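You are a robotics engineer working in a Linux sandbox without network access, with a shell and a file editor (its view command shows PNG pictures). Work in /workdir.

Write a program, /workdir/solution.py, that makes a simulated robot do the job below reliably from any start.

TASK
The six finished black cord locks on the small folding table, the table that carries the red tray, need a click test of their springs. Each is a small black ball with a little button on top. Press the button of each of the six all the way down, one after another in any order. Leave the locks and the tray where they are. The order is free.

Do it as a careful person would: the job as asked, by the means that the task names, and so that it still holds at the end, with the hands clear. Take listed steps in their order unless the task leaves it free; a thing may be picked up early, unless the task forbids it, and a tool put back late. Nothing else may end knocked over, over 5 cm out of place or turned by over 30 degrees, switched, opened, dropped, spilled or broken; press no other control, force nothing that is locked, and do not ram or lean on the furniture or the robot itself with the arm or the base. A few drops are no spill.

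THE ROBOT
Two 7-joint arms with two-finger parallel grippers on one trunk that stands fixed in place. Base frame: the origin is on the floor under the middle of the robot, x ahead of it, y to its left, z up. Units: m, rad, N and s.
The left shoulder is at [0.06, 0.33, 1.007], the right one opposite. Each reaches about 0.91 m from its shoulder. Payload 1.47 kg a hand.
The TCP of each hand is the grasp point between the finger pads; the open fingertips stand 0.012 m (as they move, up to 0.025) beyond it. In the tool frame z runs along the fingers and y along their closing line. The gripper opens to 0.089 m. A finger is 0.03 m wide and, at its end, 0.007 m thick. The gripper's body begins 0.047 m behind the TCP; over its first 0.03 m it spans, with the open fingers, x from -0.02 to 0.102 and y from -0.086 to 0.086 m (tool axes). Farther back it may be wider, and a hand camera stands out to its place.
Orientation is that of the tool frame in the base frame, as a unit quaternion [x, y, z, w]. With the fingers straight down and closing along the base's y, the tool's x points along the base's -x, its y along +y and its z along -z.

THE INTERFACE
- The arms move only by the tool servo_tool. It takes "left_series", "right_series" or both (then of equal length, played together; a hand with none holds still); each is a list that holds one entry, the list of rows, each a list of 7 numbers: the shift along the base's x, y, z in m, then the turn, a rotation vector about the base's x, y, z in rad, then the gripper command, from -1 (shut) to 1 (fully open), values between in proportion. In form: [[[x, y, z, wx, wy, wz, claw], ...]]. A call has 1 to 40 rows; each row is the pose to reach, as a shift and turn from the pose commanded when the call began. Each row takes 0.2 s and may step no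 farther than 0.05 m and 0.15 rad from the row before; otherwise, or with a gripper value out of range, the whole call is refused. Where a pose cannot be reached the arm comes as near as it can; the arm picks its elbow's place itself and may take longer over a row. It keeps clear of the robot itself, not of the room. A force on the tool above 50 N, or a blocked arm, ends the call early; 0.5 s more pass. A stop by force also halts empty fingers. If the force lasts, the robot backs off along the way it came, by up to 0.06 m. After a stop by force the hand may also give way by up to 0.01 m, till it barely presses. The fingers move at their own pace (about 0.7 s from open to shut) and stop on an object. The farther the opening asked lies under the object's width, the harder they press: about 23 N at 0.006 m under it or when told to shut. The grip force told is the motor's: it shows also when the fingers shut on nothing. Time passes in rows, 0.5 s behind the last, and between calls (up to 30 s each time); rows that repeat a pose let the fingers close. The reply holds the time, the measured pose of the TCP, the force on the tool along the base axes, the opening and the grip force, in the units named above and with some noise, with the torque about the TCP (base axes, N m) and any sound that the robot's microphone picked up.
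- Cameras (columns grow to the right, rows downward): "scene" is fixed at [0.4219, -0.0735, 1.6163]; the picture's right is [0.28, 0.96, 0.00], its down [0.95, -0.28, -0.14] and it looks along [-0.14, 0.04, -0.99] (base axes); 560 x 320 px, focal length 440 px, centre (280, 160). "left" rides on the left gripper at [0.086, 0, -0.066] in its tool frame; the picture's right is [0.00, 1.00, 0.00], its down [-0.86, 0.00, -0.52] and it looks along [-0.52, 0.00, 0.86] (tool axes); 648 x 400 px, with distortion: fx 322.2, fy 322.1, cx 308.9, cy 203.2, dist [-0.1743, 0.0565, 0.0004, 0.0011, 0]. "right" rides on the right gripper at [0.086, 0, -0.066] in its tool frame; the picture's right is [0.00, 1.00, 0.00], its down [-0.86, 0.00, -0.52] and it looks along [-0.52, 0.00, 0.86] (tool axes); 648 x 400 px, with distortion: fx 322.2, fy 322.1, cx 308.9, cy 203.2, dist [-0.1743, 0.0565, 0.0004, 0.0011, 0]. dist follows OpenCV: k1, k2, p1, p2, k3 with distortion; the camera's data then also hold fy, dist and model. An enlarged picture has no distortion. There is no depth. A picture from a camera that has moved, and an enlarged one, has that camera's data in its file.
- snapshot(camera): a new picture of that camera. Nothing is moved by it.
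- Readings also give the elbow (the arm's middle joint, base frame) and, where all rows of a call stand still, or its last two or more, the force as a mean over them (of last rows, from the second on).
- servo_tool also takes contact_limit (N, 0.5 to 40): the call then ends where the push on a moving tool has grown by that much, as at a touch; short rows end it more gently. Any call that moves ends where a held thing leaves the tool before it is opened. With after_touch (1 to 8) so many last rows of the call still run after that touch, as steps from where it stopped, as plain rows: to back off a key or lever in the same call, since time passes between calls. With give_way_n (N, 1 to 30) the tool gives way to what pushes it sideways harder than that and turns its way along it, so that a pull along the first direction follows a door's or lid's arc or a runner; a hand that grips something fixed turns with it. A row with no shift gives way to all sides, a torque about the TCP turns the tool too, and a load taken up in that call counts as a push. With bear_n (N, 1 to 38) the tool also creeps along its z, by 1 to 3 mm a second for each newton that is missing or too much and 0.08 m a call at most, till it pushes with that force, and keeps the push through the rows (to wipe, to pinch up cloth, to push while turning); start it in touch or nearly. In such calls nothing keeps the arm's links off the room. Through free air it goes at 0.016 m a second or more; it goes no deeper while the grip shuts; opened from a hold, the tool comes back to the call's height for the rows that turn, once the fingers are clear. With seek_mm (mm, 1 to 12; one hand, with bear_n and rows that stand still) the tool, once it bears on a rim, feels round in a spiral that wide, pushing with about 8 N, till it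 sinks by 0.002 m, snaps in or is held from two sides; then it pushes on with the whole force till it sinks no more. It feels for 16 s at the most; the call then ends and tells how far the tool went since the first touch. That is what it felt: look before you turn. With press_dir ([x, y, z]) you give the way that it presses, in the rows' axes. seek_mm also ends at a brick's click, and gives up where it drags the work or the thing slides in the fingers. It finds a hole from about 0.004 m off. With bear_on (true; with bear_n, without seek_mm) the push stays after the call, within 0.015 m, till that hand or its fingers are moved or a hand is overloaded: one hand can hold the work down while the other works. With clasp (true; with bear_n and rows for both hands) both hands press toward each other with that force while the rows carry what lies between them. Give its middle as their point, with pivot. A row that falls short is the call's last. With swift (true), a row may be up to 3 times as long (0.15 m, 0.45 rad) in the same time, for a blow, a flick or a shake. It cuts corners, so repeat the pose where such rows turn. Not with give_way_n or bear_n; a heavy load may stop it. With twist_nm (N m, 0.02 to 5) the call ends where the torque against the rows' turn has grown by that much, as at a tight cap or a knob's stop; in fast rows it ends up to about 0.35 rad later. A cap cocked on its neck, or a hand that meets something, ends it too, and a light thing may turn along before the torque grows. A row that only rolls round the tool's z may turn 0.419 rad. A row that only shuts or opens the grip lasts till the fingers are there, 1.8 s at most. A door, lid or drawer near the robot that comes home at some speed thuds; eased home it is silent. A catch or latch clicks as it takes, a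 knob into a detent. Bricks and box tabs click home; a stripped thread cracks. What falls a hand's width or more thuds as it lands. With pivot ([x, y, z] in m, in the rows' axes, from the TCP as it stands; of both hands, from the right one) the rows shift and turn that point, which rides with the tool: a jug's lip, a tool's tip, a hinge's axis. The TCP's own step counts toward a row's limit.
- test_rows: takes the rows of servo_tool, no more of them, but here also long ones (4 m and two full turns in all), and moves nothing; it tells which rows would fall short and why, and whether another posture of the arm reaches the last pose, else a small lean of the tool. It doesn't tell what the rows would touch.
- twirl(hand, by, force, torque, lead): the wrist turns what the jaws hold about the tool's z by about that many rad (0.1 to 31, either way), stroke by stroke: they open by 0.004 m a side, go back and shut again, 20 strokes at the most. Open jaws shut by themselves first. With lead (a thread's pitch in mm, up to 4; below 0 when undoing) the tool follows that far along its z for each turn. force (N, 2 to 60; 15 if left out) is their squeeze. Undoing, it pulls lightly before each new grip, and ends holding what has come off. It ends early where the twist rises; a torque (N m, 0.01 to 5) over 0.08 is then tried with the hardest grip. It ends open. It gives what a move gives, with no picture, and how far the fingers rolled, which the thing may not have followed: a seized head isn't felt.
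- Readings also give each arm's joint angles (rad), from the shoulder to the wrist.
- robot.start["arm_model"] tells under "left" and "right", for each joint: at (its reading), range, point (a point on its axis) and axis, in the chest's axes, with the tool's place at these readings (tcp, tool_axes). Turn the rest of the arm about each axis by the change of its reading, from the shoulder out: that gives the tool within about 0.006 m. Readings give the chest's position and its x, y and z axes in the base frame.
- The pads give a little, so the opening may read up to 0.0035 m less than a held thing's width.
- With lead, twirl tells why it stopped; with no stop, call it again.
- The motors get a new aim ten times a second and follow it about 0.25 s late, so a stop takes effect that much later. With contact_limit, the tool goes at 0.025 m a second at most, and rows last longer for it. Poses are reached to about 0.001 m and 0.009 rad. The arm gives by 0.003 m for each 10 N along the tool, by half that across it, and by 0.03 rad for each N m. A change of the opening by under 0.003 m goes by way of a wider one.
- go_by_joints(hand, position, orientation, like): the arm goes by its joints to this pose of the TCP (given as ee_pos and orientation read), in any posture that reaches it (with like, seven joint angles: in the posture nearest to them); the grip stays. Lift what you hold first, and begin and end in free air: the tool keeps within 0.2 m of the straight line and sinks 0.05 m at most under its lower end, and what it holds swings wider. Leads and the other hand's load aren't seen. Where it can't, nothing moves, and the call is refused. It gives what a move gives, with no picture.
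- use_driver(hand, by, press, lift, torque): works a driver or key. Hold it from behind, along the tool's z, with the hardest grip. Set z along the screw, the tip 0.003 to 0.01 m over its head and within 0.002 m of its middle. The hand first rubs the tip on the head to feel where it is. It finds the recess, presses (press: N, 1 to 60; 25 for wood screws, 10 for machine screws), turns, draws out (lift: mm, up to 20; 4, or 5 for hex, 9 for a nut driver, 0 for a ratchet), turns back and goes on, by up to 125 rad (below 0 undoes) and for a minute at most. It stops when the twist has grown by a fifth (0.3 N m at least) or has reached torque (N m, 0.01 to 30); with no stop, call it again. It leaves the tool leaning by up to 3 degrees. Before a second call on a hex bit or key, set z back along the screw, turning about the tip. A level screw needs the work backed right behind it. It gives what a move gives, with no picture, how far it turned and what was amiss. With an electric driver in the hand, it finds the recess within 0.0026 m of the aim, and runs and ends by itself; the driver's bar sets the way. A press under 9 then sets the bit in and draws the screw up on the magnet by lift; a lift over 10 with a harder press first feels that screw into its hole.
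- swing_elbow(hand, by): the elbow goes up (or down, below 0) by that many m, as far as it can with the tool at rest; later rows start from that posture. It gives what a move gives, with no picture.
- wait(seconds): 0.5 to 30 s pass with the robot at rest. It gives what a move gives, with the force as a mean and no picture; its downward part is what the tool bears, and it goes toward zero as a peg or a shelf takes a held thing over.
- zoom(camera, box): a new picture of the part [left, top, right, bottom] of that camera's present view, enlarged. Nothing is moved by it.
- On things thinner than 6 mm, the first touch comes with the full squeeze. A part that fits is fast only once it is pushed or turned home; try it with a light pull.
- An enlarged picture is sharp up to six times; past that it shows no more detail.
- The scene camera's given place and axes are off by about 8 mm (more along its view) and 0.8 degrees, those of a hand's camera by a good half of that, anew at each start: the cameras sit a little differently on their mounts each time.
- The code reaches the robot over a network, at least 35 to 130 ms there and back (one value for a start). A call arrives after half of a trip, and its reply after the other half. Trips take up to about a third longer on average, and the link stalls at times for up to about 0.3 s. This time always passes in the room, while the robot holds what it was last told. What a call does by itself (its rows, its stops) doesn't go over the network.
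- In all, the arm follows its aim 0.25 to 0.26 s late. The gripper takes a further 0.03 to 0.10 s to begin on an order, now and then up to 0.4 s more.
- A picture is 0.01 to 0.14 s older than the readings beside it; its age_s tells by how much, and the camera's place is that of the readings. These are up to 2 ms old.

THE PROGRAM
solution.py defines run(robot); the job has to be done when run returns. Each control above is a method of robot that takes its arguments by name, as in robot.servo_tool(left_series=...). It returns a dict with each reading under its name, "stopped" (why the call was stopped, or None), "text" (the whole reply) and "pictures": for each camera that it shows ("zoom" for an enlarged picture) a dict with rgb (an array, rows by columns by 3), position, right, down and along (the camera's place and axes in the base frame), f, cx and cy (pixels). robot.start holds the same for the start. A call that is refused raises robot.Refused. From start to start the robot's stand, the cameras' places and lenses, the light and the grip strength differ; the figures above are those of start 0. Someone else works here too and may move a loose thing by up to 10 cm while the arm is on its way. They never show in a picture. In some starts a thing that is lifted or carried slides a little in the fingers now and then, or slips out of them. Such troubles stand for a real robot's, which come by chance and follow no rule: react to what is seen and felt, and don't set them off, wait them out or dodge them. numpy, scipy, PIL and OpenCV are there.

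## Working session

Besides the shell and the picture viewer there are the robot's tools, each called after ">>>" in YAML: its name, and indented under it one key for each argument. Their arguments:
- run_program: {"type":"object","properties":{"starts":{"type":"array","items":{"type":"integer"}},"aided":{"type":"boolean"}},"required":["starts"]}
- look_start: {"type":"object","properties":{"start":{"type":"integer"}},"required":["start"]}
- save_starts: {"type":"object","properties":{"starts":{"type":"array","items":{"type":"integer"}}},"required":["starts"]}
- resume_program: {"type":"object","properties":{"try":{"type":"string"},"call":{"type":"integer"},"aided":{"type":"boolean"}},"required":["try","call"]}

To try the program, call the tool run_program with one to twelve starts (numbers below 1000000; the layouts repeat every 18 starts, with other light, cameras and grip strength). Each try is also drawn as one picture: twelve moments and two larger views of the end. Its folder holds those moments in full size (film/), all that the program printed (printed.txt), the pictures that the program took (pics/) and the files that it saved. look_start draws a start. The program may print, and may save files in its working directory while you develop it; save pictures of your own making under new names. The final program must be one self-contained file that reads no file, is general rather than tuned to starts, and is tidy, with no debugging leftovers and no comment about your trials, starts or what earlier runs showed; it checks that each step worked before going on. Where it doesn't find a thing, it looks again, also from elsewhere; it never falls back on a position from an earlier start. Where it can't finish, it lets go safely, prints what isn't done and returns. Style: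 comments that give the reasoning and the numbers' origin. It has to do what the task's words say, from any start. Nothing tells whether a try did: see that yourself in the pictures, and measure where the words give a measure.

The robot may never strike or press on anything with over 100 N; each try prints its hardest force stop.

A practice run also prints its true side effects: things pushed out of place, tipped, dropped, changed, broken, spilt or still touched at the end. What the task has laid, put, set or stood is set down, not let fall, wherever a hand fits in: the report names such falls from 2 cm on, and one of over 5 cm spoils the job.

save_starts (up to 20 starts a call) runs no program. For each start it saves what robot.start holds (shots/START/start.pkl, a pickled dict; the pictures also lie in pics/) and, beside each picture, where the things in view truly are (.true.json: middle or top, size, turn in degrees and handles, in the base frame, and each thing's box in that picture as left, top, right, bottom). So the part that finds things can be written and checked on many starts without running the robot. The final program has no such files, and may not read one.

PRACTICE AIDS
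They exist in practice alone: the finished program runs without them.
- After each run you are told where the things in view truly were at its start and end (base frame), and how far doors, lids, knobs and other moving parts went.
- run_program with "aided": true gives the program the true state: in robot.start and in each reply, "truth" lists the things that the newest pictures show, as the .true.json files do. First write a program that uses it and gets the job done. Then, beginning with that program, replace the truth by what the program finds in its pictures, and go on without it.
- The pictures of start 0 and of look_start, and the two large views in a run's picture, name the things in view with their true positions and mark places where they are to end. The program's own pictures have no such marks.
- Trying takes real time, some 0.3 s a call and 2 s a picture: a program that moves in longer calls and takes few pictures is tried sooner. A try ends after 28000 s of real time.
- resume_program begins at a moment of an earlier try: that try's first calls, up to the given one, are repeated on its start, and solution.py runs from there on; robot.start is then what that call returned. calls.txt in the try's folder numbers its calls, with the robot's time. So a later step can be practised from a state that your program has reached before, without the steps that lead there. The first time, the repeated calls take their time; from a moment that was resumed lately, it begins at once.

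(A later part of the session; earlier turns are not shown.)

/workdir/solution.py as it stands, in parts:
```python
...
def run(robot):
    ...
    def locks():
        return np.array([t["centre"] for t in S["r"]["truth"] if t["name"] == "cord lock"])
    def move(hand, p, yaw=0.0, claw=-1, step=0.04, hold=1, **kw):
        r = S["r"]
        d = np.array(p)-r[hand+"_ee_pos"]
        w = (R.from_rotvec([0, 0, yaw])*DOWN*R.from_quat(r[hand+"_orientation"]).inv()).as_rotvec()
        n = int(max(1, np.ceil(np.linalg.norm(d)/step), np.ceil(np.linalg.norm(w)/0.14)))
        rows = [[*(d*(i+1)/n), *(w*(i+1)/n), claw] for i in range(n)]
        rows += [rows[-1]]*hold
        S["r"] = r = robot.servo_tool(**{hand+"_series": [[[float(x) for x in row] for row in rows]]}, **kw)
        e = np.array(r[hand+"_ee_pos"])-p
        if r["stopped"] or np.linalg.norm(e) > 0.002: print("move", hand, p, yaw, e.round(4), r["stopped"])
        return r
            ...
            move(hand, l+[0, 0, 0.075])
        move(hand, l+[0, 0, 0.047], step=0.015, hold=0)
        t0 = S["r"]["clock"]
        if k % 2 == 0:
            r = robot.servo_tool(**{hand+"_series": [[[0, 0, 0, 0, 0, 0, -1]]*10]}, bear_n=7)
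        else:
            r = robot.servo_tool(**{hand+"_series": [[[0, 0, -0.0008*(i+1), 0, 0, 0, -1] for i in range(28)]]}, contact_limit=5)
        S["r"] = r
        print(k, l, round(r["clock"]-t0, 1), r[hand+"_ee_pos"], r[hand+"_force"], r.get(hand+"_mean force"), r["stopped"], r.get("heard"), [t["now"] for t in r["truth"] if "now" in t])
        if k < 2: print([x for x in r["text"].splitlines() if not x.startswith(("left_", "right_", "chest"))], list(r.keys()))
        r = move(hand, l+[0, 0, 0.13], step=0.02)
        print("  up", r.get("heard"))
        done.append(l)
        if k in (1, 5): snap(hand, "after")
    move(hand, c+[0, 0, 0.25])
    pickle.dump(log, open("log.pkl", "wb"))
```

View /workdir/my/z.png

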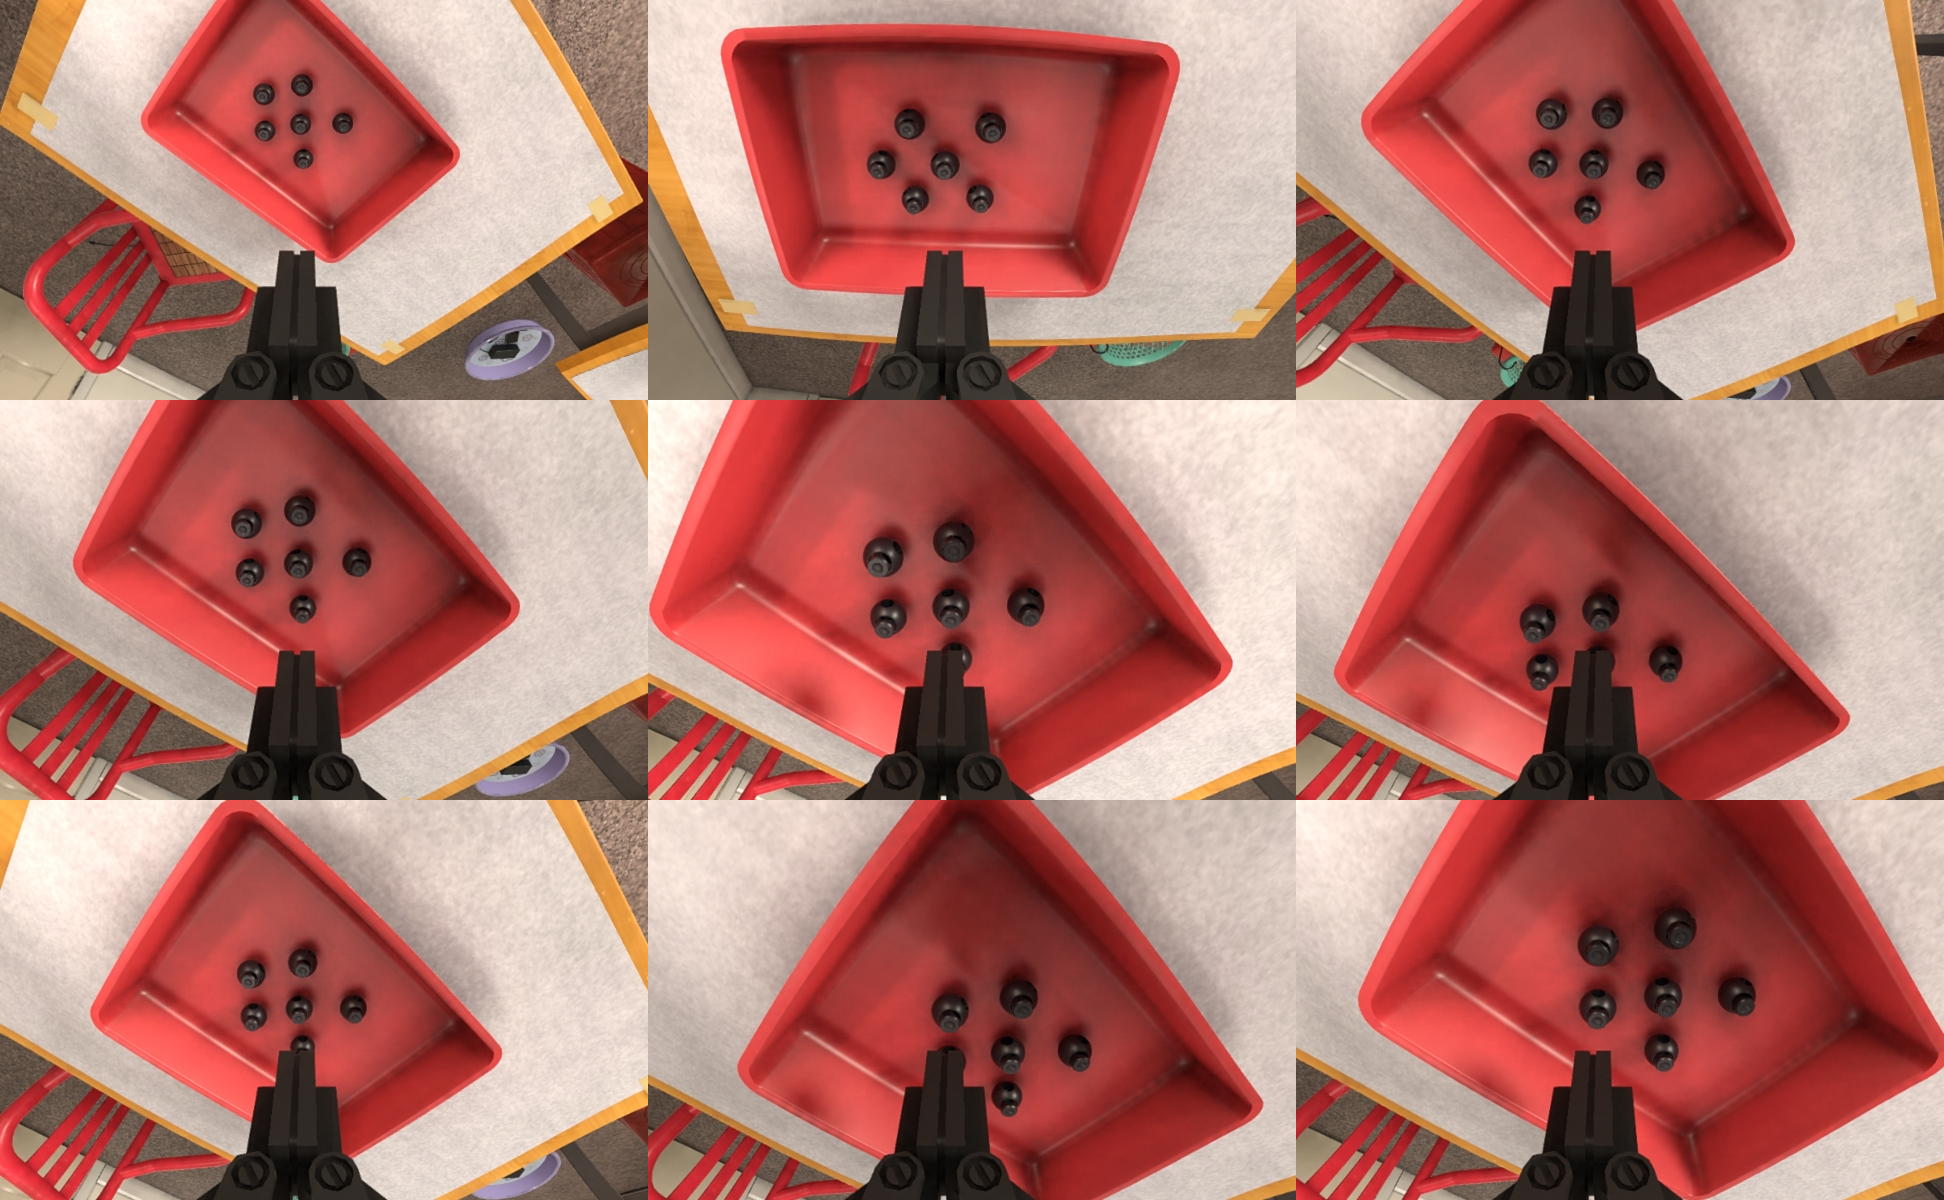

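```bash
cd /workdir; cat > vision.py <<'EOF'
import cv2
import numpy as np
from scipy.ndimage import map_coordinates, maximum_filter
from scipy.optimize import least_squares
from scipy.spatial.transform import Rotation

BALL_R = 0.0095

def unit(v):
    return v / np.linalg.norm(v, axis=-1, keepdims=True)


class View:
    """One picture with its camera model."""

    def __init__(self, pic):
        rgb = np.asarray(pic["rgb"], np.float32)
        self.red = rgb[..., 0]
        self.redness = rgb[..., 0] - np.maximum(rgb[..., 1], rgb[..., 2])
        # Bright for the red tray, even in a lock's shadow, and for white paper; dark for a lock.
        self.ground = self.red + np.maximum(self.redness, 0)
        self.f = float(pic["f"])
        self.matrix = np.array([[self.f, 0, pic["cx"]], [0, pic.get("fy", self.f), pic["cy"]], [0, 0, 1.0]])
        self.dist = np.array(pic.get("dist", np.zeros(5)), float)
        self.position = np.array(pic["position"], float)
        self.axes = np.column_stack([pic["right"], pic["down"], pic["along"]]).astype(float)

    def ray(self, pixel):
        x, y = cv2.undistortPoints(np.array([[pixel]], float) + 0.5, self.matrix, self.dist).ravel()
        return unit(np.array([x, y, 1.0]))

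    def pixels(self, rays):
        flat = cv2.projectPoints(rays.reshape(-1, 3), np.zeros(3), np.zeros(3), self.matrix, self.dist)[0]
        return flat.reshape(*rays.shape[:-1], 2) - 0.5

    def sample(self, image, rays):
        px = self.pixels(rays)
        return map_coordinates(image, [px[..., 1], px[..., 0]], order=1, cval=np.nan)

    def pose(self, mount):
        return self.position + self.axes @ mount[:3], self.axes @ Rotation.from_rotvec(mount[3:]).as_matrix()


def dark_spots(view, r_min, r_max):
    best = np.zeros_like(view.ground)
    size = np.zeros_like(view.ground)
    for r in np.geomspace(r_min, r_max, 2 + int(np.log(r_max / r_min) / 0.2)):
        reach = int(1.7 * r) + 1
        d = np.hypot(*np.mgrid[-reach:reach + 1, -reach:reach + 1]) / r
        disc, ring = (d <= 0.9).astype(np.float32), ((d >= 1.1) & (d <= 1.6)).astype(np.float32)
        inner = cv2.filter2D(view.ground, -1, disc / disc.sum())
        outer = cv2.filter2D(view.ground, -1, ring / ring.sum())
        contrast = (outer - inner) / (outer + 30)
        size[contrast > best] = r
        best = np.maximum(best, contrast)
    rows, cols = np.nonzero((best > 0.35) & (best == maximum_filter(best, 2 * int(r_min) + 1)))
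    order = np.argsort(-best[rows, cols])[:60]
    return [((cols[i], rows[i]), size[rows[i], cols[i]]) for i in order]


SPOKES = np.linspace(0, 2 * np.pi, 48, endpoint=False)
AROUND = np.column_stack([np.cos(SPOKES), np.sin(SPOKES)])
STEPS = np.linspace(0.5, 1.6, 45)

def fit_ball(view, pixel, radius):
    axis, angle = view.ray(pixel), radius / view.f
    for _ in range(3):
        side = unit(np.cross([0, 1.0, 0], axis))
        plane = np.array([side, np.cross(axis, side)])
        rays = axis + angle * STEPS[None, :, None] * (AROUND @ plane)[:, None, :]
        profile = view.sample(view.ground, rays)
        rise = np.nan_to_num((profile[:, 4:] - profile[:, :-4]) / np.sqrt(profile[:, 4:] + profile[:, :-4] + 30))
        peak = rise.argmax(axis=1)
        near = np.abs(np.arange(rise.shape[1]) - peak[:, None]) <= 5
        weight = np.maximum(rise - 0.6 * rise.max(axis=1, keepdims=True), 0) * near + 1e-9
        edge = AROUND * (weight @ STEPS[2:-2] / weight.sum(axis=1))[:, None]
        tolerance = max(0.06, 0.5 / (angle * view.f))
        # Circles through three edge points a third of a turn apart; the one most others agree with wins.
        system, target = np.column_stack([2 * edge, np.ones(len(edge))]), (edge ** 2).sum(axis=1)
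        def circle(pick):
            x, y, c = np.linalg.lstsq(system[pick], target[pick], rcond=None)[0]
            r = np.sqrt(max(c + x * x + y * y, 1e-6))
            return np.array([x, y]), r, np.abs(np.linalg.norm(edge - [x, y], axis=1) - r) < tolerance
        trials = [circle((k + np.array([0, gap, 2 * gap])) % 48) for gap in (16, 11) for k in range(0, 48, 2)]
        centre, r, agree = max(trials, key=lambda t: t[2].sum())
        for _ in range(2):
            if agree.sum() < 20:
                return None
            centre, r, agree = circle(agree)
        if not 0.6 < r < 1.6 or np.linalg.norm(centre) > 0.8:
            return None
        axis, angle = unit(axis + angle * centre @ plane), angle * r
    outside = STEPS > 1.2
    inner, outer = np.nanmedian(profile[:, STEPS < 0.85]), profile[:, outside].mean(axis=1)
    outer = np.nan_to_num(outer)
    agree &= outer > 1.5 * inner + 10
    redness = np.nan_to_num(view.sample(view.redness, rays[:, outside]) / (view.sample(view.red, rays[:, outside]) + 10))
    return dict(ray=axis, range=BALL_R / np.sin(np.arctan(angle)), roundness=agree.mean(), on_red=(redness > 0.2).mean(), contrast=1 - inner / (np.median(outer) + 1e-6), r=angle * view.f)


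def find_balls(view, nearest, farthest, keep=0.6):
    balls = []
    for pixel, radius in dark_spots(view, max(2.5, view.f * BALL_R / farthest), view.f * BALL_R / nearest):
        ball = fit_ball(view, pixel, radius)
        if ball and ball["roundness"] >= keep and nearest < ball["range"] < farthest:
            balls.append(ball)
    kept = []
    for ball in sorted(balls, key=lambda b: -b["roundness"]):
        if all(np.linalg.norm(ball["ray"] - k["ray"]) > BALL_R / k["range"] for k in kept):
            kept.append(ball)
    return kept
EOF
cat > t1.py <<'EOF'
import pickle, json, time, numpy as np
from vision import *
np.set_printoptions(precision=3,suppress=True,linewidth=200)
for i in range(18):
    s=pickle.load(open(f'shots/{i}/start.pkl','rb'))
    v=View(s['pictures']['scene']); t=time.time()
    B=find_balls(v,0.5,1.6,0.5)
    T=[x for x in json.load(open(f'shots/{i}/pics/000_scene.true.json'))['things'] if x['name']=='red tray'][0]
    P=np.array([v.position+v.axes@b['ray']*b['range'] for b in B])
    good=[b['on_red']>0.7 for b in B]
    print(i,round(time.time()-t,2),len(B),sum(good),(np.median(P[good],axis=0)-T['centre']), 'round',[round(b['roundness'],2) for b in B if b['on_red']>0.7], 'other', [(round(b['roundness'],2),round(b['on_red'],1)) for b in B if b['on_red']<=0.7])
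for r in ['004_start1','004_start3']:
    log=pickle.load(open(f'runs/{r}/log.pkl','rb'))
    for l in log:
        v=View(l['pic']); t=time.time()
        B=find_balls(v,0.1,0.45,0.4)
        P=np.array([v.position+v.axes@b['ray']*b['range'] for b in B])
        print(l['tag'],round(time.time()-t,2),len(B),[float(round(b['roundness'],2)) for b in B],P[:,2])
EOF
python3 t1.py | sed 's/np.float64//g'
```

```text
0 0.41 7 6 [ 0.007 -0.003 -0.066] round [(1.0), (1.0), (1.0), (1.0), (0.96), (0.96)] other [((0.62), (0.0))]
1 0.39 14 8 [ 0.018 -0.013 -0.047] round [(1.0), (1.0), (1.0), (1.0), (0.98), (0.92), (0.56), (0.52)] other [((0.6), (0.4)), ((0.6), (0.1)), ((0.56), (0.0)), ((0.54), (0.2)), ((0.52), (0.3)), ((0.52), (0.0))]
2 0.37 12 6 [-0.002  0.027 -0.071] round [(1.0), (1.0), (1.0), (1.0), (0.96), (0.94)] other [((0.67), (0.0)), ((0.6), (0.0)), ((0.56), (0.3)), ((0.54), (0.0)), ((0.5), (0.3)), ((0.5), (0.0))]
3 0.39 9 6 [-0.033 -0.002 -0.078] round [(1.0), (1.0), (0.98), (0.98), (0.96), (0.96)] other [((0.52), (0.0)), ((0.5), (0.0)), ((0.5), (0.2))]
4 0.38 10 6 [-0.009  0.004 -0.082] round [(1.0), (1.0), (1.0), (0.98), (0.98), (0.94)] other [((0.65), (0.0)), ((0.58), (0.0)), ((0.56), (0.0)), ((0.54), (0.2))]
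5 0.35 9 6 [-0.008  0.007 -0.084] round [(1.0), (1.0), (0.98), (0.98), (0.94), (0.9)] other [((0.65), (0.0)), ((0.5), (0.0)), ((0.5), (0.0))]
6 0.35 10 6 [ 0.011 -0.007 -0.069] round [(1.0), (0.98), (0.98), (0.83), (0.81), (0.75)] other [((0.67), (0.0)), ((0.58), (0.0)), ((0.54), (0.0)), ((0.52), (0.2))]
7 0.32 6 6 [-0.018 -0.007 -0.075] round [(0.98), (0.96), (0.92), (0.83), (0.81), (0.79)] other []
8 0.38 18 7 [ 0.021  0.005 -0.044] round [(1.0), (1.0), (0.98), (0.98), (0.98), (0.96), (0.58)] other [((1.0), (0.0)), ((0.83), (0.3)), ((0.69), (0.2)), ((0.69), (0.0)), ((0.67), (0.0)), ((0.67), (0.0)), ((0.62), (0.0)), ((0.6), (0.0)), ((0.56), (0.2)), ((0.56), (0.1)), ((0.5), (0.7))]
9 0.35 9 6 [-0.018 -0.007 -0.072] round [(1.0), (1.0), (0.98), (0.98), (0.96), (0.96)] other [((0.9), (0.0)), ((0.62), (0.3)), ((0.52), (0.0))]
10 0.38 11 6 [-0.003 -0.003 -0.083] round [(1.0), (1.0), (1.0), (1.0), (1.0), (0.98)] other [((0.6), (0.0)), ((0.58), (0.0)), ((0.56), (0.0)), ((0.56), (0.0)), ((0.54), (0.0))]
11 0.41 8 7 [ 0.013  0.001 -0.039] round [(1.0), (0.98), (0.98), (0.98), (0.96), (0.92), (0.58)] other [((0.56), (0.0))]
12 0.39 9 7 [-0.009  0.001 -0.045] round [(1.0), (1.0), (1.0), (0.98), (0.98), (0.94), (0.5)] other [((0.5), (0.0)), ((0.5), (0.0))]
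13 0.36 12 6 [-0.036 -0.012 -0.06 ] round [(1.0), (1.0), (1.0), (1.0), (1.0), (0.96)] other [((0.69), (0.5)), ((0.58), (0.0)), ((0.58), (0.1)), ((0.52), (0.0)), ((0.52), (0.0)), ((0.5), (0.0))]
14 0.38 9 6 [-0.017 -0.003 -0.073] round [(1.0), (1.0), (1.0), (1.0), (1.0), (0.98)] other [((0.58), (0.0)), ((0.56), (0.0)), ((0.52), (0.0))]
15 0.38 7 6 [-0.003 -0.002 -0.054] round [(1.0), (1.0), (1.0), (1.0), (0.98), (0.98)] other [((0.56), (0.0))]
16 0.37 9 6 [ 0.017 -0.005 -0.039] round [(1.0), (1.0), (1.0), (1.0), (0.98), (0.96)] other [((0.67), (0.0)), ((0.52), (0.0)), ((0.5), (0.0))]
17 0.37 7 6 [-0.01   0.004 -0.091] round [(1.0), (1.0), (1.0), (0.98), (0.96), (0.96)] other [((0.62), (0.0))]
high 0.34 7 [1.0, 1.0, 1.0, 1.0, 1.0, 1.0, 0.46] [0.666 0.667 0.666 0.666 0.666 0.668 0.766]
survey 0.24 6 [1.0, 1.0, 1.0, 1.0, 0.9, 0.9] [0.671 0.671 0.672 0.672 0.671 0.671]
survey 0.32 8 [1.0, 1.0, 1.0, 1.0, 1.0, 0.88, 0.54, 0.46] [0.672 0.671 0.671 0.671 0.671 0.671 0.777 0.709]
survey 0.31 7 [1.0, 1.0, 1.0, 1.0, 1.0, 0.88, 0.44] [0.671 0.672 0.671 0.672 0.671 0.67  0.698]
hover 0.29 6 [1.0, 1.0, 0.88, 0.85, 0.83, 0.58] [0.674 0.672 0.673 0.673 0.672 0.672]
hover 0.29 6 [0.85, 0.83, 0.83, 0.81, 0.5, 0.48] [0.673 0.672 0.673 0.671 0.678 0.678]
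after 0.29 6 [1.0, 1.0, 0.88, 0.88, 0.85, 0.42] [0.672 0.671 0.671 0.671 0.669 0.671]
hover 0.26 5 [0.88, 0.88, 0.83, 0.81, 0.81] [0.673 0.673 0.672 0.671 0.672]
hover 0.28 8 [1.0, 0.96, 0.9, 0.88, 0.83, 0.83, 0.44, 0.42] [0.671 0.672 0.673 0.672 0.672 0.672 0.706 0.689]
hover 0.28 6 [1.0, 1.0, 1.0, 1.0, 0.98, 0.88] [0.673 0.673 0.672 0.672 0.671 0.672]
hover 0.28 6 [1.0, 0.85, 0.83, 0.83, 0.83, 0.81] [0.673 0.673 0.671 0.672 0.672 0.671]
after 0.29 7 [1.0, 1.0, 1.0, 1.0, 0.88, 0.85, 0.48] [0.672 0.671 0.672 0.671 0.67  0.67  0.709]
high 0.32 7 [1.0, 1.0, 1.0, 1.0, 1.0, 1.0, 0.44] [0.661 0.662 0.661 0.664 0.664 0.663 0.773]
survey 0.25 6 [1.0, 1.0, 1.0, 1.0, 0.92, 0.92] [0.669 0.669 0.669 0.668 0.668 0.668]
survey 0.3 6 [1.0, 1.0, 1.0, 1.0, 0.94, 0.92] [0.667 0.667 0.668 0.667 0.668 0.668]
survey 0.3 7 [1.0, 1.0, 1.0, 1.0, 1.0, 0.92, 0.46] [0.668 0.668 0.668 0.668 0.669 0.667 0.706]
hover 0.29 6 [1.0, 1.0, 0.85, 0.85, 0.83, 0.52] [0.671 0.67  0.67  0.67  0.67  0.669]
hover 0.26 5 [0.85, 0.83, 0.83, 0.81, 0.5] [0.671 0.669 0.67  0.669 0.691]
after 0.29 5 [1.0, 0.98, 0.9, 0.88, 0.85] [0.669 0.669 0.668 0.666 0.667]
hover 0.28 6 [0.88, 0.85, 0.83, 0.83, 0.77, 0.44] [0.67  0.67  0.669 0.669 0.668 0.682]
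hover 0.28 7 [1.0, 1.0, 0.88, 0.88, 0.83, 0.83, 0.42] [0.67  0.669 0.67  0.67  0.669 0.669 0.697]
hover 0.29 6 [1.0, 1.0, 1.0, 1.0, 1.0, 0.88] [0.67  0.67  0.672 0.671 0.669 0.67 ]
hover 0.29 7 [1.0, 0.88, 0.85, 0.85, 0.81, 0.81, 0.44] [0.671 0.671 0.67  0.67  0.669 0.67  0.674]
after 0.32 9 [1.0, 1.0, 1.0, 1.0, 0.94, 0.9, 0.5, 0.44, 0.42] [0.668 0.669 0.668 0.668 0.669 0.668 0.712 0.728 0.68 ]
```

```bash
cd /workdir; cat > core.py <<'EOF'
"""Click test of six cord locks in a red tray.

The scene camera finds the tray. One hand, with its fingers shut, looks at the locks from several
sides, which gives their places and the error of its own camera's mount. Then, lock by lock, it
looks once more from just above, pushes the button down under force control and checks by ear and
by feel that the button went to its stop. Locks that someone has moved are found and followed.
"""
from dataclasses import dataclass
from itertools import combinations, permutations

import cv2
import numpy as np
from scipy.ndimage import map_coordinates, maximum_filter
from scipy.optimize import least_squares
from scipy.spatial.transform import Rotation

COUNT = 6
BALL_R = 0.0095        # a lock's ball is 19 mm across
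BUTTON_TOP = 0.013     # the button's top above the ball's middle
STROKE = 0.003         # the button's travel
TIP = 0.024            # the shut fingertips stand this far beyond the TCP
SAME_PLACE = 0.005     # well over the error of a sighting, well under a ball's width

# Heights of the TCP above the balls' middles.
HIGH = 0.23                              # the whole tray and 10 cm round it are in view
OVERVIEW = 0.15                          # all locks are in view, none behind the fingers
HOVER = 0.080                            # the tips clear the tray's rim (38 mm up) by 18 mm
BOTTOM = TIP + BUTTON_TOP - STROKE       # the button is all the way down
READY = BOTTOM + STROKE + 0.012          # a gap that covers the camera's error in height

# The springs take about 2 N. Each force is well over that and far too small to harm a lock.
FORCES = (5.0, 8.0, 12.0, 16.0)
FINGERS_DOWN = Rotation.from_quat([0, 1, 0, 0])
NO_MOUNT_ERROR = np.zeros(6)
UP = np.array([0.0, 0.0, 1.0])


class Trouble(Exception):
    """A step did not work out."""


def unit(v):
    return v / np.linalg.norm(v, axis=-1, keepdims=True)


def apart(a, b):
    """Distance as seen from above."""
    return np.linalg.norm((np.asarray(a) - b)[..., :2], axis=-1)


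# ---------------------------------------------------------------- seeing

class View:
    """One picture with its camera model."""

    def __init__(self, picture):
        rgb = np.asarray(picture["rgb"], np.float32)
        self.red = rgb[..., 0]
        self.redness = self.red - np.maximum(rgb[..., 1], rgb[..., 2])
        # Dark on a lock; bright on white paper and on the red tray, even in a lock's shadow.
        self.ground = self.red + np.maximum(self.redness, 0)
        self.f = float(picture["f"])
        # The half pixel turns the camera's centre into array indices.
        self.matrix = np.array([[self.f, 0, picture["cx"] - 0.5],
                                [0, picture.get("fy", self.f), picture["cy"] - 0.5],
                                [0, 0, 1.0]])
        self.dist = np.array(picture.get("dist", np.zeros(5)), float)
        self.position = np.array(picture["position"], float)
        self.axes = np.column_stack([picture["right"], picture["down"], picture["along"]]).astype(float)

    def rays(self, pixels):
        flat = cv2.undistortPoints(np.array(pixels, float).reshape(-1, 1, 2), self.matrix, self.dist)
        return unit(np.column_stack([flat[:, 0], np.ones(len(flat))]))

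    def pixels(self, rays):
        flat = cv2.projectPoints(rays.reshape(-1, 3), np.zeros(3), np.zeros(3), self.matrix, self.dist)[0]
        return flat.reshape(*rays.shape[:-1], 2)

    def sample(self, image, rays):
        at = self.pixels(rays)
        return map_coordinates(image, [at[..., 1], at[..., 0]], order=1, mode="nearest")

    def pose(self, mount):
        """Place and axes of the camera, given its mount's error (shift and turn in its own axes)."""
        return (self.position + self.axes @ mount[:3],
                self.axes @ Rotation.from_rotvec(mount[3:]).as_matrix())


@dataclass(eq=False)
class Ball:
    """A dark round thing in a picture."""
    view: View
    ray: np.ndarray      # toward its middle, in the camera's axes
    distance: float      # from its apparent size, if it is a lock
    roundness: float     # share of its outline that lies on a circle
    on_red: bool

    def place(self, mount=NO_MOUNT_ERROR, level=None):
        """Its middle in the base frame: by its size, or more exactly at a known height."""
        origin, axes = self.view.pose(mount)
        way = axes @ self.ray
        return origin + way * (self.distance if level is None else (level - origin[2]) / way[2])


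def dark_spots(view, r_min, r_max):
    """Pixels where a disc is much darker than the ring round it, each with the disc's radius."""
    best, size = np.zeros_like(view.ground), np.zeros_like(view.ground)
    for r in np.geomspace(r_min, r_max, 2 + int(np.log(r_max / r_min) / 0.2)):
        reach = int(1.6 * r) + 1
        d = np.hypot(*np.mgrid[-reach:reach + 1, -reach:reach + 1]) / r
        inner, outer = (cv2.filter2D(view.ground, -1, (mask / mask.sum()).astype(np.float32))
                        for mask in (d <= 0.9, (d >= 1.1) & (d <= 1.6)))
        contrast = (outer - inner) / (outer + 30)     # the 30 keeps grain in dark parts from counting
        size[contrast > best] = r
        best = np.maximum(best, contrast)
    rows, cols = np.nonzero((best > 0.35) & (best == maximum_filter(best, 2 * int(r_min) + 1)))
    strongest = np.argsort(-best[rows, cols])[:60]
    return [((cols[i], rows[i]), size[rows[i], cols[i]]) for i in strongest]


def fit_circle(points, tolerance):
    """The circle that most points lie on, so that a button or a neighbour in the outline does no harm."""
    n = len(points)
    system, target = np.column_stack([2 * points, np.ones(n)]), (points ** 2).sum(axis=1)

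    def through(pick):
        x, y, c = np.linalg.lstsq(system[pick], target[pick], rcond=None)[0]
        r = np.sqrt(max(c + x * x + y * y, 1e-6))
        return np.array([x, y]), r, np.abs(np.linalg.norm(points - [x, y], axis=1) - r) < tolerance

    trials = [through((k + gap * np.arange(3)) % n) for gap in (n // 3, n // 4) for k in range(0, n, 2)]
    on_circle = max((t[2] for t in trials), key=np.sum)
    return through(through(on_circle)[2])


def fit_ball(view, pixel, radius):
    """Trace a dark spot's outline on spokes round its line of sight, where a ball is a true circle."""
    turns = np.linspace(0, 2 * np.pi, 48, endpoint=False)
    spokes = np.column_stack([np.cos(turns), np.sin(turns)])
    steps = np.linspace(0.5, 1.6, 45)                 # along a spoke, in radii
    axis, angle = view.rays([pixel])[0], radius / view.f
    for _ in range(3):
        side = unit(np.cross([0, 1.0, 0], axis))
        plane = np.array([side, np.cross(axis, side)])
        rays = axis + angle * steps[None, :, None] * (spokes @ plane)[:, None, :]
        profile = view.sample(view.ground, rays)
        # The root favours the step from ball to shadow over that from shadow to light.
        rise = (profile[:, 4:] - profile[:, :-4]) / np.sqrt(profile[:, 4:] + profile[:, :-4] + 30)
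        near_peak = np.abs(np.arange(rise.shape[1]) - rise.argmax(axis=1)[:, None]) <= 5
        weight = np.maximum(rise - 0.6 * rise.max(axis=1, keepdims=True), 0) * near_peak + 1e-9
        outline = spokes * (weight @ steps[2:-2] / weight.sum(axis=1))[:, None]
        centre, r, on_circle = fit_circle(outline, max(0.06, 0.5 / (angle * view.f)))
        if on_circle.mean() < 0.4 or not 0.6 < r < 1.6 or np.linalg.norm(centre) > 0.8:
            return None
        axis, angle = unit(axis + angle * centre @ plane), angle * r
    outside = steps > 1.2
    on_circle &= profile[:, outside].mean(axis=1) > 1.5 * np.median(profile[:, steps < 0.85]) + 10
    red = view.sample(view.redness, rays[:, outside]) > 0.2 * view.sample(view.red, rays[:, outside])
    return Ball(view, axis, BALL_R / np.sin(np.arctan(angle)), on_circle.mean(), red.mean() > 0.7)


def find_balls(view, nearest, farthest):
    """Lock-like balls between two distances from the camera, the roundest first."""
    spots = dark_spots(view, max(2.5, view.f * BALL_R / farthest), view.f * BALL_R / nearest)
    fits = [ball for ball in (fit_ball(view, *spot) for spot in spots) if ball]
    balls = []
    for ball in sorted(fits, key=lambda b: -b.roundness):
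        # Seen aslant, the button takes up to a fifth of the outline.
        if (ball.roundness >= 0.65 and nearest < ball.distance < farthest
                and all(np.linalg.norm(ball.ray - b.ray) > BALL_R / b.distance for b in balls)):
            balls.append(ball)
    return balls


def tray_group(balls):
    """The largest group of balls on red that lie together; under three are no sure sign of the tray."""
    def together(a, b):
        return (np.linalg.norm(a.ray - b.ray) * a.distance < 0.12
                and abs(a.distance - b.distance) < 0.04 + 0.15 * a.distance)

    balls = [b for b in balls if b.on_red]
    group = max(([b for b in balls if together(a, b)] for a in balls), key=len, default=[])
    return group if len(group) >= 3 else []


def middle_of(balls):
    return np.median([b.place() for b in balls], axis=0)


def calibrate(sightings):
    """The camera's mount error and the balls' height, from the same balls seen in several views.

    A mount error turns with the hand and a ball does not, so views at different turns tell them
    apart. Returns None if the views don't agree, as when the tray was moved between them.
    """
    tracks = [[ball] for ball in sightings[0]]
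    for balls in sightings[1:]:
        for track in tracks:
            # Uncalibrated views differ by up to about 10 mm; two balls are at least 19 mm apart.
            level = track[0].place()[2]
            gaps = [apart(b.place(level=level), track[0].place()) for b in balls]
            if gaps and min(gaps) < 0.016:
                track.append(balls[int(np.argmin(gaps))])
    tracks = [t for t in tracks if len(t) == len(sightings)]

    def misses(x):
        """How far each line of sight passes from its ball, by track and view, in m."""
        out = []
        for track, middle in zip(tracks, x[6:].reshape(-1, 3)):
            for ball in track:
                origin, axes = ball.view.pose(x[:6])
                out.append(np.cross(axes @ ball.ray, middle - origin))
        return np.reshape(out, (len(tracks), -1, 3))

    def cost(x):
        # A sighting is good to about 0.3 mm; a mount is off by about 4 mm and half a degree.
        return np.concatenate([misses(x).ravel() / 0.0003, x[:3] / 0.004, x[3:6] / 0.008])

    while len(tracks) >= 4:
        guess = np.concatenate([NO_MOUNT_ERROR] + [t[0].place() for t in tracks])
        x = least_squares(cost, guess, x_scale=0.001).x
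        worst = np.linalg.norm(misses(x), axis=2).max(axis=1)
        if worst.max() < 0.0012:
            # A shift beyond 15 mm is no mount error but a moved tray that happens to fit.
            return (x[:6], np.median(x[8::3])) if np.linalg.norm(x[:3]) < 0.015 else None
        del tracks[int(worst.argmax())]
    return None


# ---------------------------------------------------------------- telling the locks apart

@dataclass(eq=False)
class Lock:
    place: np.ndarray
    tested: bool = False
    tries: int = 0


def follow(locks, places):
    """The locks at these places, each with its record where it is certain which one it is.

    Either some locks were moved or the tray with all of them. A lock that can't be told counts
    as untested: a second click does no harm, a missed one does.
    """
    def pairs(expected):
        return {j: i for i, p in enumerate(expected) for j, q in enumerate(places) if apart(p, q) < SAME_PLACE}

    old = np.array([lock.place for lock in locks]).reshape(-1, 3)
    known = pairs(old)
    if len(known) < len(locks) - 1:
        # Lay the old pattern, as complex numbers, on the new one by each two of its locks.
        a, b = old @ [1, 1j, 0], np.array(places) @ [1, 1j, 0]
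        fits = []
        for i, k in combinations(range(len(a)), 2):
            for j, m in permutations(range(len(b)), 2):
                laid = b[j] + (a - a[i]) * np.exp(1j * np.angle((b[m] - b[j]) / (a[k] - a[i])))
                fit = pairs(np.column_stack([laid.real, laid.imag, old[:, 2]]))
                if len(fit) == len(locks) and fit not in fits:
                    fits.append(fit)
        known = fits[0] if len(fits) == 1 else {}
    elif len(known) == COUNT - 1 and len(locks) == len(places) == COUNT:
        (j,), (i,) = set(range(COUNT)) - set(known), set(range(COUNT)) - set(known.values())
        known[j] = i
    return [Lock(p, locks[known[j]].tested, locks[known[j]].tries) if j in known else Lock(p)
            for j, p in enumerate(places)]


# ---------------------------------------------------------------- moving

class Arm:
    """One arm with its fingers pointing down. Rows count from the commanded pose, so that is kept."""

    def __init__(self, robot, side):
        self.robot, self.side = robot, side
        self.sign = 1 if side == "left" else -1
        self.claw = 1.0
        self.reply = robot.start
        self.take_measured_pose()

    def read(self, name):
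        return np.array(self.reply[f"{self.side}_{name}"], float)

    def take_measured_pose(self):
        self.aim, self.turn = self.read("ee_pos"), Rotation.from_quat(self.read("orientation"))

    def play(self, rows, **options):
        series = [[[float(v) for v in row] + [self.claw] for row in rows]]
        self.reply = self.robot.servo_tool(**{f"{self.side}_series": series}, **options)

    def move(self, target, yaw=None, step=0.03, settle=2, **options):
        """Go in a straight line, easing in and out, and rest there so that pictures are sharp."""
        turn = self.turn if yaw is None else Rotation.from_rotvec(yaw * UP) * FINGERS_DOWN
        change = np.concatenate([target - self.aim, (turn * self.turn.inv()).as_rotvec()])
        # The eased pace peaks at 1.57 times its mean, so a mean of 0.03 m or 0.09 rad keeps to a row's limit.
        n = int(np.ceil(max(np.linalg.norm(change[:3]) / step, np.linalg.norm(change[3:]) / 0.09, 1)))
        shares = (1 - np.cos(np.linspace(0, np.pi, n + 1)[1:])) / 2
        shares = np.concatenate([shares, np.ones(settle)])
        done = 0.0
        for first in range(0, len(shares), 40):
            part = shares[first:first + 40]
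            self.play(np.outer(part - done, change), **options)
            done = part[-1]
            if self.reply["stopped"]:
                self.take_measured_pose()
                raise Trouble(f"the {self.side} arm was stopped: {self.reply['stopped']}")
        self.aim, self.turn = np.array(target, float), turn
        if np.linalg.norm(self.read("ee_pos") - target) > 0.008:
            self.take_measured_pose()
            raise Trouble(f"the {self.side} arm does not reach {np.round(target, 3)}")

    def rise_to(self, height):
        if self.aim[2] < height - 0.005:
            self.move(np.append(self.aim[:2], height), settle=0)

    def park(self):
        """Wait in front of its own shoulder at chest height, clear of the other arm and of the scene camera."""
        self.move(np.array([0.50, self.sign * 0.38, 1.0]), yaw=0.0, settle=0)

    def bear(self, force, rows):
        """Creep down until the tool pushes with this force; tells the height and whether it clicked."""
        self.play(np.zeros((rows, 6)), bear_n=force)
        height = self.read("ee_pos")[2]
        # The commanded pose has crept too; it lies deeper by the arm's give of 0.3 mm a newton.
        self.aim[2] = height - 0.0003 * self.read("force")[2]
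        if self.reply["stopped"]:
            self.take_measured_pose()
            raise Trouble(f"the push was stopped: {self.reply['stopped']}")
        return height, "click" in str(self.reply.get("heard"))

    def look(self):
        return View(self.robot.snapshot(camera=self.side)["pictures"][self.side])


# ---------------------------------------------------------------- the job

class ClickTest:
    def __init__(self, robot):
        self.robot = robot
        self.arms = {side: Arm(robot, side) for side in ("left", "right")}
        self.arm = None                  # the one that presses
        self.middle = None               # of the locks, in the base frame
        self.mount = NO_MOUNT_ERROR
        self.yaw = 0.0
        self.locks = []

    def tray_in_scene(self, picture):
        view = View(picture)
        group = tray_group(find_balls(view, 0.45, 1.7))
        if not group:
            return None
        # A ball is under 10 pixels wide here; enlarged, its size gives the distance well.
        u, v = view.pixels(np.mean([b.ray for b in group], axis=0))
        rows, cols = view.red.shape
        left, top = int(np.clip(u - 56, 0, cols - 112)), int(np.clip(v - 32, 0, rows - 64))
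        close = View(self.robot.zoom(camera="scene", box=[left, top, left + 112, top + 64])["pictures"]["zoom"])
        distance = np.median([b.distance for b in group])
        return middle_of(tray_group(find_balls(close, 0.7 * distance, 1.3 * distance)) or group)

    def find_tray(self):
        """Look with the scene camera, again with the arms out of its way, then with the hands."""
        if self.arm is None:
            middle = self.tray_in_scene(self.robot.start["pictures"]["scene"])
            if middle is not None:
                return middle
        for arm in self.arms.values():
            arm.park()
        middle = self.tray_in_scene(self.robot.snapshot(camera="scene")["pictures"]["scene"])
        if middle is not None:
            return middle
        for arm in self.arms.values():
            for x, y in ((0.50, 0.30), (0.50, 0.05), (0.35, 0.05)):
                arm.move(np.array([x, arm.sign * y, 1.0]), yaw=0.0)
                group = tray_group(find_balls(arm.look(), 0.2, 0.9))
                if group:
                    return middle_of(group)
            arm.park()
        raise Trouble("no red tray with cord locks is to be seen")

    def look_from(self, height, yaw):
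        """Balls seen from this height, with the locks' middle halfway between picture top and fingers."""
        # That line of sight leans 0.36 (20 degrees) forward from the camera's place on the hand.
        back = 0.36 * (height + 0.066) - 0.086
        self.arm.move(self.middle + [-back * np.cos(yaw), -back * np.sin(yaw), height], yaw)
        return find_balls(self.arm.look(), 0.7 * (height + 0.066), 1.7 * (height + 0.066))

    def approach(self):
        """Bring the nearer hand over the tray, fingers shut, and the other one out of its way."""
        self.middle = self.find_tray()
        near, far = ("left", "right") if self.middle[1] > 0.02 else ("right", "left")
        self.arm = self.arms[near]
        self.arms[far].park()
        self.arm.claw = -1.0
        self.arm.rise_to(self.middle[2] + HIGH - 0.03)

    def survey(self):
        """Calibrate the hand's camera on the locks, from two heights and three turns."""
        for attempt in range(6):
            if attempt % 3 == 0:
                self.approach()
            high = tray_group(self.look_from(HIGH + 0.04 * (attempt % 3), 0.0))
            if not high:
                continue
            self.middle = middle_of(high)
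            # Turn the way the wrist has room. The tool's z points down, against the yaw.
            plus, minus = self.arm.reply[f"{self.arm.side} joints allow a turn about the tool's z of"]
            self.yaw = -0.6 if plus >= -minus else 0.6
            turned = tray_group(self.look_from(OVERVIEW, 2 * self.yaw))
            level = tray_group(self.look_from(OVERVIEW, self.yaw))
            result = calibrate([level, turned, high])
            if result:
                self.mount, self.middle[2] = result
                return level
        raise Trouble("the views of the locks don't agree")

    def places(self, balls):
        """Where those balls stand that have a lock's size at the locks' height, on or by the tray."""
        level = self.middle[2]
        return [b.place(self.mount, level) for b in balls
                if abs(b.place(self.mount)[2] - level) < 0.004 + 0.06 * b.distance
                and apart(b.place(self.mount, level), self.middle) < 0.22]

    def count(self, balls=None):
        """Find all six anew, from further places if one view does not show them all."""
        views = [(OVERVIEW, self.yaw), (HIGH, self.yaw), (HIGH, 2 * self.yaw), (HIGH + 0.07, 0.0)]
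        most = []
        for height, yaw in views:
            places = self.places(balls or self.look_from(height, yaw))[:COUNT]
            balls = None
            if places:
                self.middle[:2] = np.mean(places, axis=0)[:2]
            most = max(places, most, key=len)
            if len(most) == COUNT:
                break
        if not most:
            raise Trouble("the locks are out of sight")
        self.locks = follow(self.locks, most)

    def sight(self, lock):
        """Hover over a lock and update its place. False if it, or another, is not where it was."""
        self.arm.move(lock.place + HOVER * UP, self.yaw)
        seen = self.places(find_balls(self.arm.look(), 0.11, 0.26))
        here = [p for p in seen if apart(p, lock.place) < SAME_PLACE]
        strangers = [p for p in seen if all(apart(p, k.place) >= SAME_PLACE for k in self.locks)]
        if here:
            lock.place = here[0]
        return bool(here) and not strangers

    def press(self, lock):
        """Push a button to its stop and let it up. True if it clicked and sank no further under more force."""
        arm = self.arm
        try:
            arm.move(lock.place + READY * UP, step=0.006, contact_limit=6.0)
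            # The arm may settle a millimetre or two off; the fingertips' face is 12 mm wide.
            miss = (lock.place - arm.read("ee_pos")) * [1, 1, 0]
            if np.linalg.norm(miss) > 0.001:
                arm.move(arm.aim + miss)
            height, clicked = arm.bear(FORCES[0], rows=10)
            for force in FORCES[1:]:
                # More than 10 mm off, beyond any error of the camera, it isn't the button that it rests on.
                if abs(height - lock.place[2] - BOTTOM) > 0.010:
                    return False
                before, (height, click) = height, arm.bear(force, rows=5)
                clicked = clicked or click
                if clicked and before - height < 0.0006 and arm.read("mean force")[2] > 0.7 * force:
                    return True
            return False
        finally:
            arm.move(np.append(arm.aim[:2], lock.place[2] + HOVER), step=0.012, settle=0)

    def work(self):
        self.count(self.survey())
        counted = True                   # no press since the locks were last counted
        for _ in range(6 * COUNT):
            waiting = [k for k in self.locks if not k.tested and k.tries < 4]
            if not waiting:
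                if counted:
                    return
                self.count()
                counted = True
                continue
            lock = min(waiting, key=lambda k: (k.tries, apart(k.place, self.arm.aim)))
            lock.tries += 1
            try:
                lock.tested = self.sight(lock) and self.press(lock)
            except Trouble as trouble:
                print(f"Looking again, as {trouble}.")
            counted = not lock.tested
            if counted:
                self.count()

    def withdraw(self):
        if self.arm:
            self.arm.rise_to(self.middle[2] + HIGH)

    def report(self):
        print(f"{sum(k.tested for k in self.locks)} of {COUNT} buttons pressed to the stop, each with a click.")
        for lock in self.locks:
            if not lock.tested:
                print(f"Not done: the lock at {np.round(lock.place, 3)}.")
        if len(self.locks) < COUNT:
            print(f"Not done: {COUNT - len(self.locks)} of the locks were not found.")


def run(robot):
    job = ClickTest(robot)
    for step in (job.work, job.withdraw):
        try:
            step()
        except (Trouble, robot.Refused) as trouble:
            print(f"Could not go on: {trouble}.")
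    job.report()
EOF
cat > debug_tail.py <<'EOF'


# ================= DEBUG (development only) =================
import pickle
_run = run
np.set_printoptions(precision=4, suppress=True, linewidth=200)
class _Spy:
    def __init__(self, robot):
        self._r = robot; self.start = robot.start; self.Refused = robot.Refused
        self.truth = robot.start.get("truth"); self.pics = []; self.clock = 0
        self.last = self._sig()
    def _sig(self):
        return {(t["name"], tuple(t["centre"][:2])) for t in (self.truth or []) if t["name"] in ("cord lock", "red tray")}
    def __getattr__(self, name):
        f = getattr(self._r, name)
        def g(**kw):
            r = f(**kw)
            self.clock = r.get("clock", self.clock)
            if r.get("truth"):
                self.truth = r["truth"]
                now = self._sig()
                new = [n for n in now if all(n[0] != o[0] or np.hypot(*np.subtract(n[1], o[1])) > 0.004 for o in self.last)]
                if new: print("TRUTH NEW", self.clock, name, new)
                self.last |= now
            for k, p in r.get("pictures", {}).items():
                self.pics.append(dict(tag=name + ":" + k, pic=p, truth=r.get("truth")))
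            return r
        return g
_cal, _press, _ft = calibrate, ClickTest.press, ClickTest.find_tray
def calibrate(s):
    r = _cal(s); print("cal", [len(x) for x in s], r); return r
def find_tray(self):
    m = _ft(self); print("tray", m); return m
ClickTest.find_tray = find_tray
_bear = Arm.bear
_B = []
def bear(self, force, rows):
    r = _bear(self, force, rows)
    T = [t for t in (self.robot.truth or []) if t["name"] == "captive push button"]
    p = self.read("ee_pos")
    s = f"z={r[0]:.4f} c={int(r[1])} F={self.read('mean force')[2]:.1f}"
    if T:
        t = min(T, key=lambda t: apart(t["centre"], p)); s += f" off={np.round((p - t['centre'])[:2]*1000,1)} now={t['now']}"
    _B.append(s); return r
Arm.bear = bear
def press(self, lock):
    _B.clear(); r = _press(self, lock); print(self.robot.clock, lock.place.round(3), r, " | ".join(_B)); return r
ClickTest.press = press
def run(robot):
    spy = _Spy(robot)
    try: _run(spy)
    finally: pickle.dump(spy.pics, open("log.pkl", "wb"))
EOF
cat core.py debug_tail.py > solution.py; python3 -c "import solution"
```

```text
(no output)
```

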